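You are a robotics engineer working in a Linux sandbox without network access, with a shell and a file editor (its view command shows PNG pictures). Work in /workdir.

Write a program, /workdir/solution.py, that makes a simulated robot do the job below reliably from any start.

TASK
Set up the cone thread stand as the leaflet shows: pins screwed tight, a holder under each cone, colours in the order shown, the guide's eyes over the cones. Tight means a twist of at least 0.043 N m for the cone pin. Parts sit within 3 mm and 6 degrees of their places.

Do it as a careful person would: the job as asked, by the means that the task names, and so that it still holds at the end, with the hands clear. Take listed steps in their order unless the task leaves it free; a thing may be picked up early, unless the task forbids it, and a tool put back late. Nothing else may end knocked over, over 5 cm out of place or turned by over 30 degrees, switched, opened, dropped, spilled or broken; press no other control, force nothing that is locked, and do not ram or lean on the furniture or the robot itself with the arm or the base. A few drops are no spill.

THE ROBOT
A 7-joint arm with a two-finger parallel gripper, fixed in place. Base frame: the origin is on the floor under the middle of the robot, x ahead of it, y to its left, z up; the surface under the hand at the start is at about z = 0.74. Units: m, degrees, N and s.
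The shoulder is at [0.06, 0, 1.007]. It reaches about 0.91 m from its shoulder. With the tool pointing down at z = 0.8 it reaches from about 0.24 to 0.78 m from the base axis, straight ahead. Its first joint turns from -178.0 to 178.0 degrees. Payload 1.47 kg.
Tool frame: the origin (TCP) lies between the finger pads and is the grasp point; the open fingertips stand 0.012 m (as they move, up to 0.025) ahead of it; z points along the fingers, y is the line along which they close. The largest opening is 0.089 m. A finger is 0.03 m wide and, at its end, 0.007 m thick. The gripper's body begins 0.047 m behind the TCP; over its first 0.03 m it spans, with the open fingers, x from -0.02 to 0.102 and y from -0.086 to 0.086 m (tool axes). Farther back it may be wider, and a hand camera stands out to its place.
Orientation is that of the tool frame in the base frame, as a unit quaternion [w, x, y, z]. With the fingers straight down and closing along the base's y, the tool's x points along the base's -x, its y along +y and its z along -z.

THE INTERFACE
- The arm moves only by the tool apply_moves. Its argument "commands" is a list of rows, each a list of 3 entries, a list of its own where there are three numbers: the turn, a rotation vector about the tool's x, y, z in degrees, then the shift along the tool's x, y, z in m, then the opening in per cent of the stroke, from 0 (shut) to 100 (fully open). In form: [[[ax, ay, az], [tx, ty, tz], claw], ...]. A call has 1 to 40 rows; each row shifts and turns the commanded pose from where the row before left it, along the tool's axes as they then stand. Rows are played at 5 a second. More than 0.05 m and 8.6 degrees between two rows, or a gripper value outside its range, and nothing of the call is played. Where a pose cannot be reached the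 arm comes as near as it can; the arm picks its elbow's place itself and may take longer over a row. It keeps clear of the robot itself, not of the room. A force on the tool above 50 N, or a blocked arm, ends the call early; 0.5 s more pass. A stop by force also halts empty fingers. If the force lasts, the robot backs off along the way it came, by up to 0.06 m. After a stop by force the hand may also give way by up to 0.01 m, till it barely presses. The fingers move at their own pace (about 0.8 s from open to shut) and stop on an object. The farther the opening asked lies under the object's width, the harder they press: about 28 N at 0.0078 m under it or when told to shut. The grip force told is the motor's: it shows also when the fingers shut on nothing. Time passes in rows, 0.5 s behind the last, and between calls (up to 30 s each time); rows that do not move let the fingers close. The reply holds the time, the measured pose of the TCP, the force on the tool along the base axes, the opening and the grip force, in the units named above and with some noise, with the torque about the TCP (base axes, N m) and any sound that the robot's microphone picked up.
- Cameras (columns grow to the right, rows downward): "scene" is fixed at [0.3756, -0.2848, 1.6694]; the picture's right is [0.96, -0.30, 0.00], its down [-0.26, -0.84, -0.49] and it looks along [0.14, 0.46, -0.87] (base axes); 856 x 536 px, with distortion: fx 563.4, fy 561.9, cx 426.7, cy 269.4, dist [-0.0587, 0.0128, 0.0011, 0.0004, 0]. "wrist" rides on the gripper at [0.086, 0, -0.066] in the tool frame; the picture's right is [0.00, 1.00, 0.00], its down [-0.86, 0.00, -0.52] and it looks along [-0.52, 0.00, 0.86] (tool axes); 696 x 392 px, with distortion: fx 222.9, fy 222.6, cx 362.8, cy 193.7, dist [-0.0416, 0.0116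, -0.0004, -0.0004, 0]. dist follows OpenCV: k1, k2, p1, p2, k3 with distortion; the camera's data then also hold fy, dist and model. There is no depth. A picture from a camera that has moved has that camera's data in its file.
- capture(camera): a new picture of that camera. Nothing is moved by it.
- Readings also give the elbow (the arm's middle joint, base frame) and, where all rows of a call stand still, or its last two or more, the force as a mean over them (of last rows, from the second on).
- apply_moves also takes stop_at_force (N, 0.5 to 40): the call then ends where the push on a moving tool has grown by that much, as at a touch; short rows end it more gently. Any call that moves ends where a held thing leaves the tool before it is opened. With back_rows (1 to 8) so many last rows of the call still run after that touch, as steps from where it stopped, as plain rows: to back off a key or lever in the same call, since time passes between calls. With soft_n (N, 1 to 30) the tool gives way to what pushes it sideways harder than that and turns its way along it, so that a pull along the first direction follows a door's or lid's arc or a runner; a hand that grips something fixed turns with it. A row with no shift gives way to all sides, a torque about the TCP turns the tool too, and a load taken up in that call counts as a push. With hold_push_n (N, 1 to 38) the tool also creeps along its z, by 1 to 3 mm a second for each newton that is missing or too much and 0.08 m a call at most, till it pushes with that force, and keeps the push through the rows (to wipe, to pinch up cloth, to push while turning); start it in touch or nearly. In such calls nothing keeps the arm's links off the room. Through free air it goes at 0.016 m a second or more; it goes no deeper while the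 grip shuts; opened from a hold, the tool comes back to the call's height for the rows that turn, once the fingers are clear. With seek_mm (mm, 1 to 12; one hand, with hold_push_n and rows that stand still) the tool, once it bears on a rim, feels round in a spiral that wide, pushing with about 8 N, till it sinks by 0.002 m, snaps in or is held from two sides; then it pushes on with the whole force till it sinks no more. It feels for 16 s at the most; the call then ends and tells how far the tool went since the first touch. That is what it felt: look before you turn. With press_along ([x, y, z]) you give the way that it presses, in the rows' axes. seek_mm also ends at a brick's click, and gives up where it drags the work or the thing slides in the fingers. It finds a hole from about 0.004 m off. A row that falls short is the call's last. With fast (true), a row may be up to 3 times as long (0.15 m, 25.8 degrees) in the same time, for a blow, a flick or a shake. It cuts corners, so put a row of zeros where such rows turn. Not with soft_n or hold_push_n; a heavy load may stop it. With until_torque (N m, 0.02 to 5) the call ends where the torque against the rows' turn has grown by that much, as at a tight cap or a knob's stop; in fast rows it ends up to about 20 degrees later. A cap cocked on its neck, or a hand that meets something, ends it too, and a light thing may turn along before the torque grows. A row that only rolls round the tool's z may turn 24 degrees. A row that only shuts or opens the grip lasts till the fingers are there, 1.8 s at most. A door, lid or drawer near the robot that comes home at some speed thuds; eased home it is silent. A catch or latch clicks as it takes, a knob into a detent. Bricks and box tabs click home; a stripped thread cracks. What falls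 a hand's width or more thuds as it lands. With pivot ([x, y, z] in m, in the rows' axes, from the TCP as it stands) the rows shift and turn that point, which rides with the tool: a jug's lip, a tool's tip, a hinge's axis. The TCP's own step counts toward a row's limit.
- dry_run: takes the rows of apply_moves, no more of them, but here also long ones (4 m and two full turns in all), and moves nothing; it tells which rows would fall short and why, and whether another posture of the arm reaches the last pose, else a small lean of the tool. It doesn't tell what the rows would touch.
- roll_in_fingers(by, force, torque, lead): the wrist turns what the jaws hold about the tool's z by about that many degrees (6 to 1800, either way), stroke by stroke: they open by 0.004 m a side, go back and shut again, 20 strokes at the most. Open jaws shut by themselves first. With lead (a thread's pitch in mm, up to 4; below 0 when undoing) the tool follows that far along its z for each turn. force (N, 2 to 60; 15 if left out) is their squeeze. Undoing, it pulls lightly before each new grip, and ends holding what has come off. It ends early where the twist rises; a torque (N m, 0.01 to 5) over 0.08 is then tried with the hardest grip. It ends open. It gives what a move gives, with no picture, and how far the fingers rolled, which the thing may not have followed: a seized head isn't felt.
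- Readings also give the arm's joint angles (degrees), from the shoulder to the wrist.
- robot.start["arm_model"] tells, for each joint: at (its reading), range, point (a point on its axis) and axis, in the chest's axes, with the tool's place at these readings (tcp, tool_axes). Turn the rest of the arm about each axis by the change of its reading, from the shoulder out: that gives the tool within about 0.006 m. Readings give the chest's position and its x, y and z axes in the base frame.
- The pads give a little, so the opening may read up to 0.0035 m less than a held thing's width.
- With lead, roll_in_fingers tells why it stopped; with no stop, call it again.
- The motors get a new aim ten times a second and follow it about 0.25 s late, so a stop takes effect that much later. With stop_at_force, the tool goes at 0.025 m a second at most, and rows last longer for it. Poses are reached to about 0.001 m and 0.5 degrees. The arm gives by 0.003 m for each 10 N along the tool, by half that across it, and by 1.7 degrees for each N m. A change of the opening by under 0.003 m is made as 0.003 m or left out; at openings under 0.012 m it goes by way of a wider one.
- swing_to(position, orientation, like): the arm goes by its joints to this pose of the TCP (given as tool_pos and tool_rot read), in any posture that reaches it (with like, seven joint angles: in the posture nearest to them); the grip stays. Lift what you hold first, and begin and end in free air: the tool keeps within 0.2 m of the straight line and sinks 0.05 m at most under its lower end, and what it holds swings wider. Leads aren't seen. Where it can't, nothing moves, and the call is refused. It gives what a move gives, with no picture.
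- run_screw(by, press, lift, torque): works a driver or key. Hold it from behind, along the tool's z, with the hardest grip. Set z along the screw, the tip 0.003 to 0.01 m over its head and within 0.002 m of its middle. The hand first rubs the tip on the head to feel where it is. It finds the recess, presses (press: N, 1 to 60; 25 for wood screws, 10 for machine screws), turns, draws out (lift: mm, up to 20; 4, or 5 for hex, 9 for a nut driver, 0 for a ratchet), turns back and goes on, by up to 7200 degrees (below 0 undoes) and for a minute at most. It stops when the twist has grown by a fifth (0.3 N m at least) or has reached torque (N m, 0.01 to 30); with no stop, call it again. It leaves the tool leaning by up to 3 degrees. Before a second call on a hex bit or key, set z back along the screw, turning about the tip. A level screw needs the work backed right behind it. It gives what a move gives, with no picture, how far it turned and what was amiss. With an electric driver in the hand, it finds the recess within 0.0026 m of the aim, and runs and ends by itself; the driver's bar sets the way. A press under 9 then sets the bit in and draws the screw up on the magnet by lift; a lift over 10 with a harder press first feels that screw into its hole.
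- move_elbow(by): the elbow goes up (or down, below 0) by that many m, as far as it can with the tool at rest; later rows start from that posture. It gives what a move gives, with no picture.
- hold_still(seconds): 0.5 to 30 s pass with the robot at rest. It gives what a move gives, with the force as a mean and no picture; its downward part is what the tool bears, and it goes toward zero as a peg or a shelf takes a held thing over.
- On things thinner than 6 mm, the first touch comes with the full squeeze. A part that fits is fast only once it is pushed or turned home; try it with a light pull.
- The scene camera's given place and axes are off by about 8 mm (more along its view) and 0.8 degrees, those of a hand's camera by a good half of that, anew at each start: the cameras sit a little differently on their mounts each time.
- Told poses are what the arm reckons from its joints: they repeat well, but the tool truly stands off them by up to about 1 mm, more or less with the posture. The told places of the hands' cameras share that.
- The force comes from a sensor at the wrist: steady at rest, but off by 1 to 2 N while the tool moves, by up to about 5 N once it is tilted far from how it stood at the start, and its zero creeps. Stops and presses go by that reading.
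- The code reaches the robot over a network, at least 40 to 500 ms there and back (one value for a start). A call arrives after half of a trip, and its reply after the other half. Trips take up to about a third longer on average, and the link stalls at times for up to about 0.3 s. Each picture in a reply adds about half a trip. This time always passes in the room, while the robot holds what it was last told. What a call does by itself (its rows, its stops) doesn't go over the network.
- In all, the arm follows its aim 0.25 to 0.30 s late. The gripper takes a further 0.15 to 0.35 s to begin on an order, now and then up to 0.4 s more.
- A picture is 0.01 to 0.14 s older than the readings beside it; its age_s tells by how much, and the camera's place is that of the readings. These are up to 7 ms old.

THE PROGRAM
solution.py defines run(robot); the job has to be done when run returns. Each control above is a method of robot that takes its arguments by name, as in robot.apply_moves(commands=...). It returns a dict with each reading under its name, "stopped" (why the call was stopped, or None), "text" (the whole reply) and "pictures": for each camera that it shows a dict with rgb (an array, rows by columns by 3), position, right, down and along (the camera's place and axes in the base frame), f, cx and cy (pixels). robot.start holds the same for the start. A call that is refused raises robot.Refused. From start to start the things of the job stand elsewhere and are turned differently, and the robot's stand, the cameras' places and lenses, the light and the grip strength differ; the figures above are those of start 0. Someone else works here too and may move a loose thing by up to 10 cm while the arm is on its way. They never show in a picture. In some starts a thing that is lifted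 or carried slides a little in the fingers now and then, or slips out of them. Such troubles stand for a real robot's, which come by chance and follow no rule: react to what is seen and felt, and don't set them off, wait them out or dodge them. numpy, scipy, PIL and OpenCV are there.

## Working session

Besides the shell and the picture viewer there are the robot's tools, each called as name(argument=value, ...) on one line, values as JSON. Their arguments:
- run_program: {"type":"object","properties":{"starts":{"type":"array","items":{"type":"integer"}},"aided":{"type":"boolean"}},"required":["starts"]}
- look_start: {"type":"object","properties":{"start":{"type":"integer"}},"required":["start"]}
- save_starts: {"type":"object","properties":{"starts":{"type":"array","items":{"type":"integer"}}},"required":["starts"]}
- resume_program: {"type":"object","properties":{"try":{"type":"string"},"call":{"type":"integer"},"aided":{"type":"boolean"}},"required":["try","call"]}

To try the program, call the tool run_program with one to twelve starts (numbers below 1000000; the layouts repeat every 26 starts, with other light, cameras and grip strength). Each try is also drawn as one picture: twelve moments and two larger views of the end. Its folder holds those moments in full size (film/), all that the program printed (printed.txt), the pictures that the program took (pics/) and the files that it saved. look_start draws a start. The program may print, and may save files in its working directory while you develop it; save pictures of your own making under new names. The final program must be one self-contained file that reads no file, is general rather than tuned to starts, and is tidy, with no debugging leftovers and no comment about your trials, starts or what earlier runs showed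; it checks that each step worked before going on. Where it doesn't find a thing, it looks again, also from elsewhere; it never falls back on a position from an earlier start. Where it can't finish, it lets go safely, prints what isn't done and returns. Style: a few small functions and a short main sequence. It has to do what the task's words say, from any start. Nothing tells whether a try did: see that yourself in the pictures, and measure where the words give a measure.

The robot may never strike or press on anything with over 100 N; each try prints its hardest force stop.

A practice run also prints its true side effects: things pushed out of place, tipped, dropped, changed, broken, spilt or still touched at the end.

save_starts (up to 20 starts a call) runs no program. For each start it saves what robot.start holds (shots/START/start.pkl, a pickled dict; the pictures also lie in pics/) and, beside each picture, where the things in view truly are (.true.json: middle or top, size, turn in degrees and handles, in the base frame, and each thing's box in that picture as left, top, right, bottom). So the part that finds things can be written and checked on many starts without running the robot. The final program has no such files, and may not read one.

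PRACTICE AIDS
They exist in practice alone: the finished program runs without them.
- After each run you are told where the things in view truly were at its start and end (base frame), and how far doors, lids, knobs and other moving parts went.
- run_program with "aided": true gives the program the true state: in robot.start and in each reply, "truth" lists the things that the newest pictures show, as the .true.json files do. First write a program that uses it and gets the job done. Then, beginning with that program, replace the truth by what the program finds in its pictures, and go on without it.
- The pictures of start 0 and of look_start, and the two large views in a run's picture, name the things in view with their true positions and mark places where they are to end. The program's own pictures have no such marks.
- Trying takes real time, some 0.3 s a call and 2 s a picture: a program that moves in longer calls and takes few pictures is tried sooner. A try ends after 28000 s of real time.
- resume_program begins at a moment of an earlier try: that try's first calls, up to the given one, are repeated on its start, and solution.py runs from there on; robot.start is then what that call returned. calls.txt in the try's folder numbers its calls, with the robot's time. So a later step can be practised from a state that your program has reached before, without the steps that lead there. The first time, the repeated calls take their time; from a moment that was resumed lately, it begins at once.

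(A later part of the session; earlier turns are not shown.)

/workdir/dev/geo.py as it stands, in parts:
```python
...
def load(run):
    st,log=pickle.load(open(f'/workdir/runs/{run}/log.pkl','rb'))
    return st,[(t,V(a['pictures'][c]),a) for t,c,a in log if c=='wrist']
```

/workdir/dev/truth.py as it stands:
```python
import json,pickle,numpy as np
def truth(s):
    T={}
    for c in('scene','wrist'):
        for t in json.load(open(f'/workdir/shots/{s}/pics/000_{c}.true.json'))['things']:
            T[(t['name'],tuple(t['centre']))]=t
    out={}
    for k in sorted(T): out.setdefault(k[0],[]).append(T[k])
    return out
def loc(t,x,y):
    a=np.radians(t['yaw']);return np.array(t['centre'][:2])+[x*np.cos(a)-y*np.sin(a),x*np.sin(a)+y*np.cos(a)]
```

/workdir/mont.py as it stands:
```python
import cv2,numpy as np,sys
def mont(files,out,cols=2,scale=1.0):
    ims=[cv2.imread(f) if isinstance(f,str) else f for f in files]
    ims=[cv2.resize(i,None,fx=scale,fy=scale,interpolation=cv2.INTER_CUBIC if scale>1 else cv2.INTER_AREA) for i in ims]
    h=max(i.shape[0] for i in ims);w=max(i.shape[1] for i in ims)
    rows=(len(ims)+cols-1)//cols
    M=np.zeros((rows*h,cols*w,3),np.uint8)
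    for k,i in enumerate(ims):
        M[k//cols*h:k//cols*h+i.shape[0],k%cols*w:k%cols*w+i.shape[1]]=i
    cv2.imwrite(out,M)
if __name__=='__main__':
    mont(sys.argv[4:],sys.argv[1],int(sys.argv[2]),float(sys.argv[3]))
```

View /workdir/tmp/a.png

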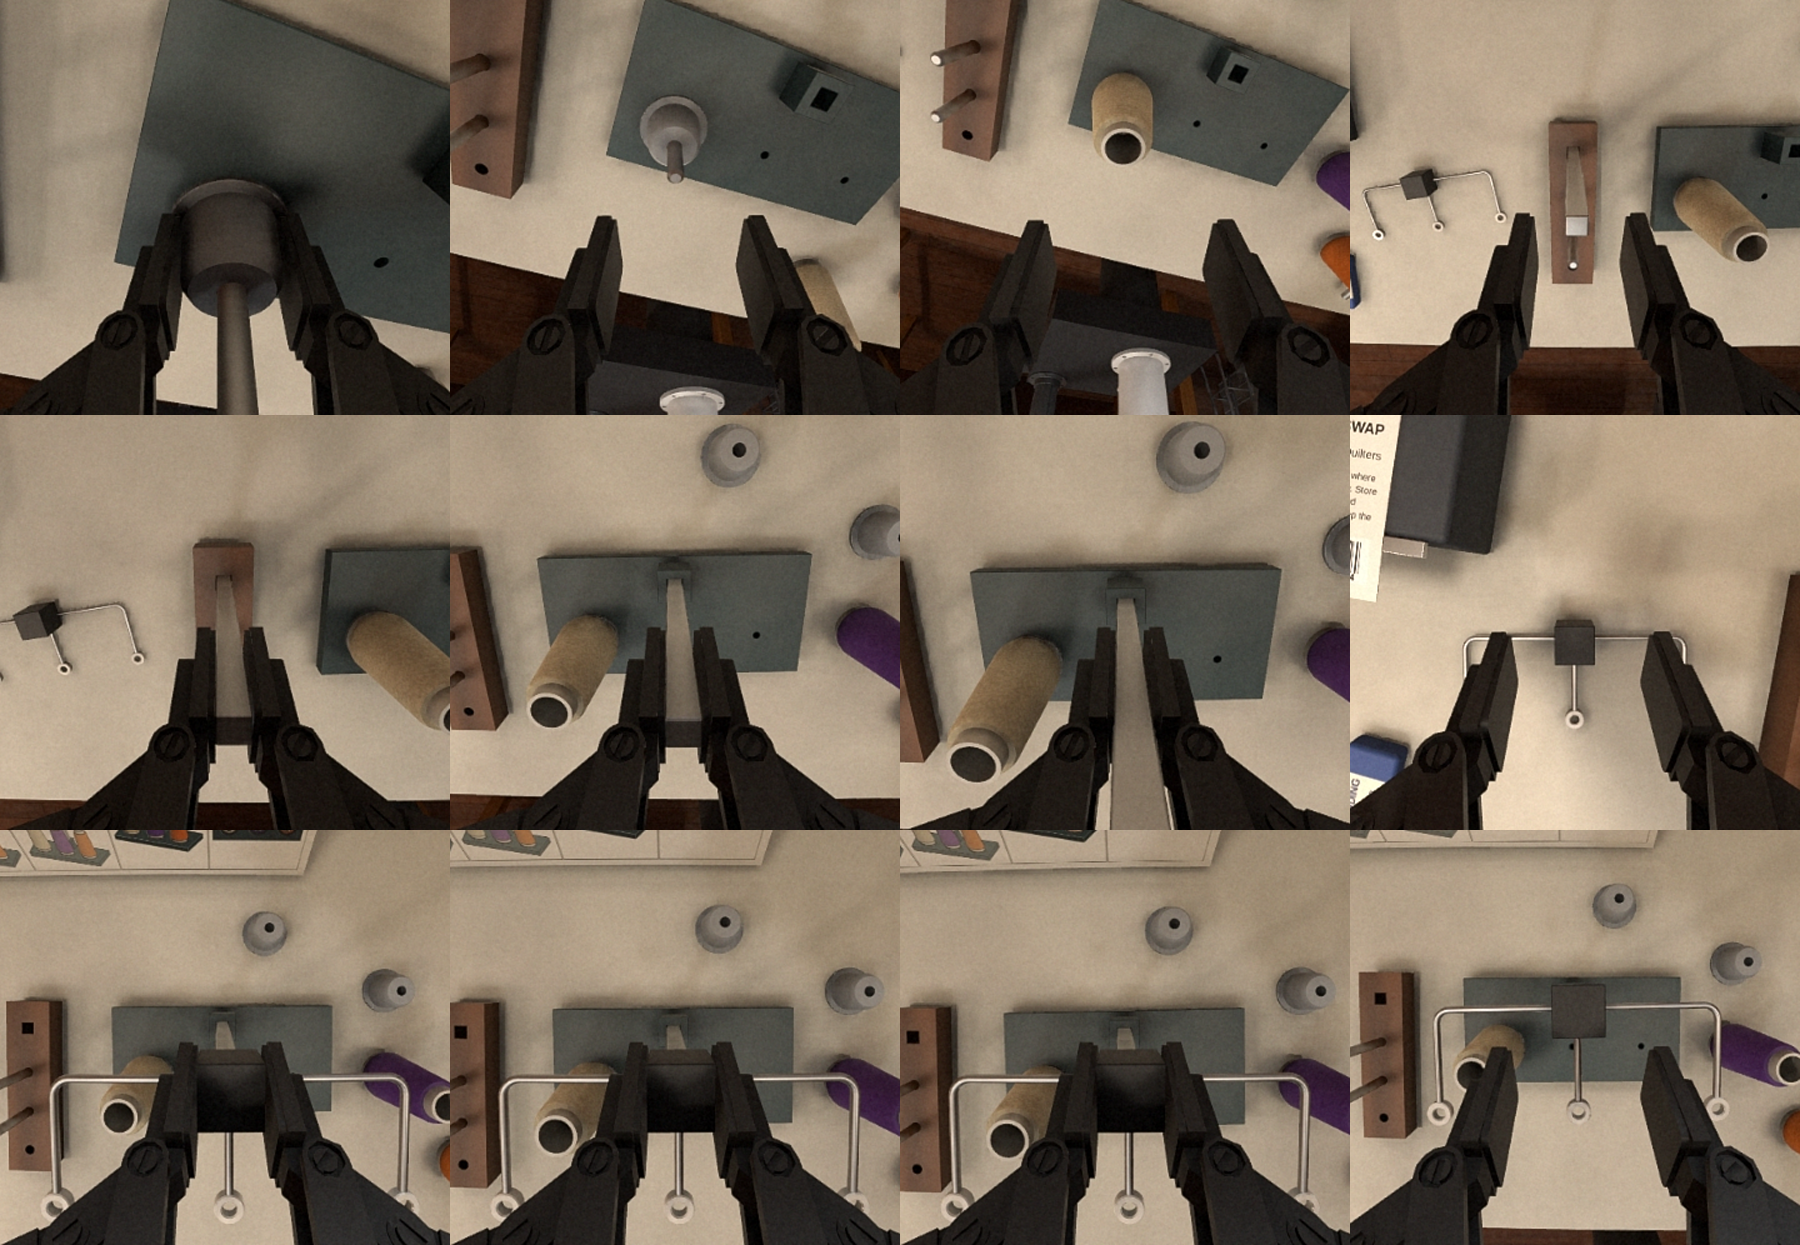

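```bash
cd /workdir; mkdir -p src
cat > src/p1_shapes.py <<'E'
"""Sets up the cone thread stand in the leaflet's order: pins, holders, cones, mast, guide.

Parts are found by fitting their outlines to the hand camera's pictures, and seated by touch.
Poses are 4x4 matrices in the base frame; shapes are written in mm, all else in m and degrees.
"""
from dataclasses import dataclass, field
from functools import lru_cache

import cv2
import numpy as np
from numpy.linalg import inv, norm
from scipy.spatial import ConvexHull
from scipy.spatial.transform import Rotation

MM = 0.001
TABLE = 0.74
UP = np.array([0.0, 0.0, 1.0])


class Trouble(Exception):
    """A step did not work out."""


# ---------------------------------------------------------------- poses

def frame(position=(0, 0, 0), yaw=0.0, pitch=0.0):
    pose = np.eye(4)
    pose[:3, :3] = Rotation.from_euler("ZY", [yaw, pitch], degrees=True).as_matrix()
    pose[:3, 3] = position
    return pose


def nudge(change):
    """The pose given by three shifts and a rotation vector in radians."""
    pose = np.eye(4)
    pose[:3, :3] = cv2.Rodrigues(np.array(change[3:6], float))[0]
    pose[:3, 3] = change[:3]
    return pose


def apply(pose, points):
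    return np.asarray(points) @ pose[:3, :3].T + pose[:3, 3]


def shifted(pose, by):
    return frame(by) @ pose


def bearing(vector):
    return np.degrees(np.arctan2(vector[1], vector[0]))


def wrap(angle):
    return (angle + 180) % 360 - 180


def unit(vectors):
    return vectors / (norm(vectors, axis=-1, keepdims=True) + 1e-12)


def hand(position, heading, tilt=0.0):
    """A tool pose with a level closing line: the camera lies towards heading, the fingers lean that way by tilt."""
    return frame(position, heading, -tilt) @ np.diag([1.0, -1, -1, 1])


def heading_of(tool):
    return bearing(np.cross(UP, tool[:3, 1]))


def tilt_of(tool):
    return np.degrees(np.arctan2(tool[2, 0], -tool[2, 2]))


# ---------------------------------------------------------------- shapes

def along_edges(edges, step):
    """Points about step apart on the edges, and the index of the edge that each lies on."""
    ends = np.cumsum(norm(edges[:, 1] - edges[:, 0], axis=1))
    at = np.arange(step / 2, ends[-1], step)
    index = np.searchsorted(ends, at)
    back = (ends[index] - at)[:, None] * unit(edges[index, 1] - edges[index, 0])
    return edges[index, 1] - back, index


class Solid:
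    """A convex piece of a shape. A dark one is darker than what lies round it."""

    def __init__(self, corners, dark=False):
        self.corners, self.dark = np.array(corners, float) * MM, dark
        hull = ConvexHull(self.corners)
        self.planes = hull.equations
        self.faces = np.array([(a, b) for a, near in enumerate(hull.neighbors) for b in near if a < b])
        self.edges = self.corners[[np.intersect1d(*hull.simplices[pair]) for pair in self.faces]]

    def heights(self, points):
        return points @ self.planes[:, :3].T + self.planes[:, 3]

    def outline(self, eye, step):
        """Points on the silhouette seen from eye, with their directions along it and outwards."""
        facing = self.heights(eye)[self.faces] > 0
        edges = self.edges[facing[:, 0] != facing[:, 1]]
        points, index = along_edges(edges, min(step, np.ptp(self.corners, axis=0).max() / 4))
        return points, unit(edges[index, 1] - edges[index, 0]), unit(points - self.corners.mean(0))

    def hides(self, eye, points, margin=0.0):
        """Whether the piece, grown by margin, lies between eye and each point."""
        near, far = self.heights(eye) - margin, self.heights(points) - margin
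        cut = near / (near - far + 1e-15)
        enters, leaves = np.where(far < near, cut, 0).max(1), np.where(far > near, cut, 1).min(1)
        return np.maximum(enters, 0) < np.minimum(leaves, 1)


def turned(*rings, at=(0, 0), dark=False):
    """A round solid from (height, radius) pairs."""
    angles = np.radians(np.arange(0, 360, 12))
    return Solid([(at[0] + r * np.cos(a), at[1] + r * np.sin(a), z) for z, r in rings for a in angles], dark)


def boxy(*levels, dark=False):
    """A square-edged solid from (height, x range, y range) levels."""
    return Solid([(x, y, z) for z, xs, ys in levels for x in xs for y in ys], dark)


def block(xs, ys, zs, dark=False):
    return boxy(*[(z, xs, ys) for z in zs], dark=dark)


def bore(z, radius, at=(0, 0)):
    return turned((z, radius), (z + 0.05, radius), at=at, dark=True)


@dataclass(eq=False)
class Kind:
    """A kind of part, with its origin under its middle."""
    name: str
    solids: list
    marks: list = field(default_factory=list)       # dark openings in its upper faces
    width: float = 0.0                              # where the fingers take it
    grip_level: float = 0.0                         # how far down on it the fingers reach
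    square: bool = False

    def __post_init__(self):
        points = np.vstack([along_edges(solid.edges, 3 * MM)[0] for solid in self.solids])
        self.cloud = points[np.unique(np.round(points / (8 * MM)), axis=0, return_index=True)[1]]
        self.height = max(solid.corners[:, 2].max() for solid in self.solids)


HOLES = [(-80, -19), (0, -19), (80, -19)]           # on the base, left to right with the socket behind
SOCKET = (0, 41)
RACK_PINS = [(-70, 0), (-25, 0), (20, 0)]
RACK_MAST = (70, 0)

BASE = Kind("base", [block((-125, 125), (-61, 61), (3, 18), True), block((-13, 13), (28, 54), (18, 48))],
            [bore(18, 3.7, at) for at in HOLES] + [block((-6.4, 6.4), (34.6, 47.4), (48, 48.05), True)],
            width=0.026, grip_level=0.024, square=True)
RACK = Kind("rack", [block((-94, 94), (-24, 24), (0, 22), True)])
PIN = Kind("pin", [turned((9, 5), (79, 5), (81, 3)), turned((0, 3), (9, 3))], width=0.010, grip_level=0.046)
HOLDER = Kind("holder", [turned((4, 19.6), (31, 16.5), (34, 14.5)), turned((0, 25), (4, 25))], [bore(34, 5.3)],
              width=0.038, grip_level=0.011)
CONE = Kind("cone", [turned((5, 25), (9, 28), (86, 20), (91, 16)), turned((0, 23), (100, 14.5))], [bore(100, 11.8)],
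            width=0.043, grip_level=0.070)
MAST = Kind("mast", [block((-6, 6), (-6, 6), (0, 180))], width=0.012, grip_level=0.145, square=True)
GUIDE = Kind("guide", [block((-13, 13), (-13, 13), (0, 26), True), block((-80, 80), (-1.8, 1.8), (0.2, 3.8))]
             + [block((x - 1.8, x + 1.8), (-53, 0), (0.2, 3.8)) for x in (-80, 0, 80)]
             + [turned((0, 7), (4, 7), at=(x, -60)) for x in (-80, 0, 80)],
             width=0.026, grip_level=0.007, square=True)


@dataclass(eq=False)
class Part:
    kind: Kind
    pose: np.ndarray
    colour: str = ""
    fitted: bool = False

    @property
    def position(self):
        return self.pose[:3, 3]

    def spot(self, at, height):
        """The pose of a place on this part, given in mm."""
        return self.pose @ frame(np.array([*at, height]) * MM)


def finger_reach(opening):
    """How far the fingertips stand ahead of the TCP."""
    return 0.055 * np.sqrt(1 - (opening / 0.11 - 0.148) ** 2) - 0.0295


@lru_cache(maxsize=None)
def hand_solids(opening_mm):
    """The gripper and its camera in the tool frame; the camera's own pieces come last."""
    half, tip = opening_mm / 2, finger_reach(opening_mm * MM) / MM
    solids = [boxy((-47, (-20, 20), (-50, 50)), (-100, (-31, 31), (-57, 57)), (-150, (-40, 40), (-48, 48)),
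                   (-250, (-42, 42), (-42, 42))), block((-57, -28), (-22, 22), (-128, -76))]
    for side in (-1, 1):
        y = side * (half + np.array([0, 7, 13, 24]))
        knuckle = side * np.array([35, 62 + 0.27 * opening_mm])
        solids += [boxy((tip, (-15, 15), y[:2]), (tip - 20, (-15, 15), y[[0, 2]]), (tip - 52, (-15, 15), y[[0, 2]])),
                   boxy((tip - 36, (-13, 13), y[[1, 3]]), (tip - 55, (-13, 13), y[[0, 3]]),
                        (-62, (-13, 13), knuckle), (-90, (-13, 13), knuckle))]
    return solids + [boxy((-92, (72, 104), (-18, 18)), (-54, (72, 104), (-18, 18))),
                     boxy((-125, (25, 45), (-6, 6)), (-80, (72, 90), (-6, 6)))]
E
cat > src/p3_arm.py <<'E'


# ---------------------------------------------------------------- reach and clearance

SHOULDER = np.array([0.06, 0.0, 1.007])
UPPER_ARM, FOREARM, WRIST_OFFSET, HAND_LENGTH = 0.2977, 0.3512, 0.076, 0.247
FOREARM_KINK = np.radians(12.75)
STROKE = 0.089
CRUISE = TABLE + 0.13                               # everything that moves stays above the standing cones


def azimuth(position):
    return bearing(position - SHOULDER)


def posture(tool):
    """For the arm with its elbow up: spare reach, elbow, wrist and the last joint's turn in degrees."""
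    axis = tool[:3, 2]
    neck = tool[:3, 3] - HAND_LENGTH * axis
    forearm = inward = SHOULDER - neck
    for _ in range(4):
        side = unit(forearm - (forearm @ axis) * axis)
        side *= np.sign(side @ inward)
        wrist = neck + WRIST_OFFSET * side
        span, line = norm(wrist - SHOULDER), unit(wrist - SHOULDER)
        above = unit(UP - line[2] * line)
        bend = np.arccos(min(1.0, (FOREARM ** 2 + span ** 2 - UPPER_ARM ** 2) / (2 * FOREARM * span)))
        forearm = np.cos(bend + FOREARM_KINK) * line - np.sin(bend + FOREARM_KINK) * above
    elbow = wrist - FOREARM * (np.cos(bend) * line - np.sin(bend) * above)
    return UPPER_ARM + FOREARM - span, elbow, wrist, bearing(-side @ tool[:3, :2])


def spare_reach(tool):
    spare, _, _, roll = posture(tool)
    return spare if abs(roll) < 155 else -1.0


def within_reach(tool):
    """The pose, drawn towards the robot as far as is needed."""
    inward = unit((SHOULDER - tool[:3, 3]) * [1, 1, 0])
    for _ in range(8):
        tool = shifted(tool, inward * max(0.0, 0.015 - posture(tool)[0]))
    return tool


def link_gap(points, a, b):
    share = np.clip((points - a) @ (b - a) / norm(b - a) ** 2, 0, 1)
    return norm(points - a - share[:, None] * (b - a), axis=1).min()


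def clearance(tool, opening, cloud, load=None):
    """The least gap from hand, arm and load (a part posed in the tool frame) to the points of cloud."""
    _, elbow, wrist, _ = posture(tool)
    neck = tool[:3, 3] - HAND_LENGTH * tool[:3, 2]
    gaps = [0.1, link_gap(cloud, neck, wrist) - 0.06, link_gap(cloud, wrist, elbow) - 0.075, wrist[2] - TABLE - 0.06]
    local = apply(inv(tool), cloud)
    local = local[norm(local, axis=1) < 0.3]
    solids = hand_solids(round(opening / MM))
    gaps += [apply(tool, solid.corners)[:, 2].min() - TABLE for solid in solids[:2] + solids[-2:]]
    if len(local):
        gaps += [solid.heights(local).max(1).min() for solid in solids]
        if load:
            gaps += [solid.heights(apply(inv(load.pose), local)).max(1).min() for solid in load.kind.solids]
    return min(gaps)


def lowest_point(tool, opening, load=None):
    points = [solid.corners for solid in hand_solids(round(opening / MM))]
    if load:
        points.append(apply(load.pose, load.kind.cloud))
    return apply(tool, np.vstack(points))[:, 2].min()


def arc(start, goal):
    """Poses a row apart from start to goal, round the shoulder and within the last joint's range."""
    def polar(tool):
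        around = azimuth(tool[:3, 3])
        return np.array([around, norm(tool[:2, 3] - SHOULDER[:2]), tool[2, 3],
                         wrap(heading_of(tool) - around), tilt_of(tool)])
    a, b = polar(start), polar(goal)
    d = b - a
    length = norm([np.radians(d[0]) * max(a[1], b[1]), d[1], d[2]])
    count = int(max(length / 0.04, np.hypot(d[0] + d[3], d[4]) / 7.5)) + 1
    poses = []
    for around, radius, z, turn, tilt in np.linspace(a, b, count + 1)[1:]:
        x, y = SHOULDER[:2] + radius * frame(yaw=around)[:2, 0]
        poses.append(hand([x, y, z], around + turn, tilt))
    return poses


def route(start, goal, opening, cloud, load=None):
    """The lowest way from start to goal that passes clear over everything."""
    for level in np.arange(CRUISE, TABLE + 0.27, 0.02):
        tops = [within_reach(shifted(end, UP * max(0.0, level - lowest_point(end, opening, load))))
                for end in (start, goal)]
        across = [within_reach(pose) for pose in arc(*tops)]
        if min(clearance(pose, opening, cloud, load) for pose in [tops[0]] + across) > 0.03:
            break
    return arc(start, tops[0]) + across + arc(tops[1], goal)


# ---------------------------------------------------------------- the arm

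class Arm:
    """The robot, moved by absolute poses."""

    def __init__(self, robot):
        self.robot, self.state, self.claw = robot, robot.start, 100.0
        self.aim = self.tool

    @property
    def tool(self):
        pose = frame(self.state["tool_pos"])
        pose[:3, :3] = Rotation.from_quat(np.roll(self.state["tool_rot"], -1)).as_matrix()
        return pose

    @property
    def opening(self):
        return self.state["grip_width"]

    def still(self, count=1):
        return [[[0, 0, 0], [0, 0, 0], self.claw]] * count

    def play(self, rows, **options):
        """Plays the rows; returns why they were stopped, if so."""
        self.state = self.robot.apply_moves(commands=rows, **options)
        if self.state["stopped"] or "hold_push_n" in options:
            self.aim = self.tool
        return self.state["stopped"]

    def follow(self, poses, step=0.045, **options):
        """Goes through the poses and comes to rest; returns why it was stopped, if so."""
        rows = []
        for pose in poses:
            turn = Rotation.from_matrix(self.aim[:3, :3].T @ pose[:3, :3]).as_rotvec()
            shift = pose[:3, 3] - self.aim[:3, 3]
            count = int(max(norm(shift) / step, np.degrees(norm(turn)) / 8.4)) + 1
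            for _ in range(count):
                change = np.r_[shift @ self.aim[:3, :3], turn] / count
                rows.append([np.degrees(change[3:]).tolist(), change[:3].tolist(), self.claw])
                self.aim = self.aim @ nudge(change)
        rows += self.still(2)
        return next(filter(None, (self.play(rows[i:i + 40], **options) for i in range(0, len(rows), 40))), None)

    def grip(self, opening):
        self.claw = float(np.clip(100 * opening / STROKE, 0, 100))
        self.play(self.still())

    def swing(self, tool):
        """Goes to the pose by the joints, into the posture with the elbow up."""
        around = azimuth(tool[:3, 3])
        like = [around, 10, 0, 100, 0, 75, -wrap(heading_of(tool) - around)]
        turn = np.roll(Rotation.from_matrix(tool[:3, :3]).as_quat(), 1)
        self.state = self.robot.swing_to(position=tool[:3, 3].tolist(), orientation=turn.tolist(), like=like)
        self.aim = tool
        self.play(self.still(2))
E
cat > dev/collect.py <<'E'


import pickle
def run(robot):
    arm=Arm(robot);log=[];T={}
    def snap(tag,cam='wrist'):
        a=robot.capture(camera=cam);log.append((tag,a['pictures'][cam],{k:v for k,v in arm.state.items() if k not in('pictures','truth')}))
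        for t in a['truth']:T[(t['name'],tuple(t['centre']))]=t
    def over(az,r,z,rel,tilt): return hand([*(SHOULDER[:2]+r*frame(yaw=az)[:2,0]),z],az+rel,tilt)
    arm.follow([shifted(arm.tool,UP*max(0,1.06-arm.tool[2,3]))])
    for i,az in enumerate((-5,25,55,85)):
        p=over(az,.52,1.06,0,28)
        arm.swing(p) if i==0 else arm.follow(arc(arm.aim,p))
        snap('survey');print(arm.state['joint angles'],np.round(posture(arm.tool)[1],3),arm.state['elbow'],round(posture(arm.tool)[3]))
    K={'cone stand base':BASE,'cone holder':HOLDER,'thread cone':CONE,'square mast':MAST,'cone pin':PIN,'thread guide':GUIDE}
    parts=[]
    for t in T.values():
        if t['name'] in K:
            p=frame([*t['centre'][:2],t['foot_top_z'][0]],t['yaw'])
            if t['name']=='thread guide':p=p@frame([0,.0265,0])
            parts.append(Part(K[t['name']],p))
    cloud=np.vstack([apply(p.pose,p.kind.cloud) for p in parts])
    def go(p,tag):
        p=within_reach(p);s=arm.follow(route(arm.aim,p,.089,cloud));snap(tag)
        print(tag,s,np.round((arm.tool[:3,3]-p[:3,3])*1e3,1),arm.state['joint angles'],np.round(posture(arm.tool)[1]-arm.state['elbow'],3),round(posture(arm.tool)[3]),round(posture(arm.tool)[0],3),arm.state['t'])
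    b=[p for p in parts if p.kind is BASE][0];az=azimuth(b.position)
    for rel in(-135,-45,45,135): go(hand(b.position+[0,0,.225],az+rel),'calib')
    for p in parts:
        az=azimuth(p.position);far=norm(p.position[:2]-SHOULDER[:2])
        if p.kind in(HOLDER,CONE,GUIDE): go(hand([*p.position[:2],.895],az,15 if far<.76 else 35),p.kind.name)
        if p.kind is MAST:
            go(hand([*p.position[:2],.975],bearing(p.pose[:3,1]),20),'mast')
            go(hand(apply(p.pose,[0,-.14,.16]),bearing(p.pose[:3,1])+80,0),'pin')
    pickle.dump((log,list(T.values())),open('log.pkl','wb'))
E
cat src/p1_shapes.py src/p3_arm.py dev/collect.py > solution.py; python3 -c "
import solution as s
print([(k.name,len(k.cloud)) for k in (s.BASE,s.RACK,s.PIN,s.HOLDER,s.CONE,s.MAST,s.GUIDE)])
print(s.posture(s.hand([.5,.3,1.0],20,0)))"
```

```text
[('base', 394), ('rack', 226), ('pin', 51), ('holder', 112), ('cone', 411), ('mast', 166), ('guide', 115)]
(np.float64(0.13311927516680921), array([0.14870923, 0.06048357, 1.28466473]), array([0.43720672, 0.2571864 , 1.247     ]), np.float64(-14.286876977208964))
```

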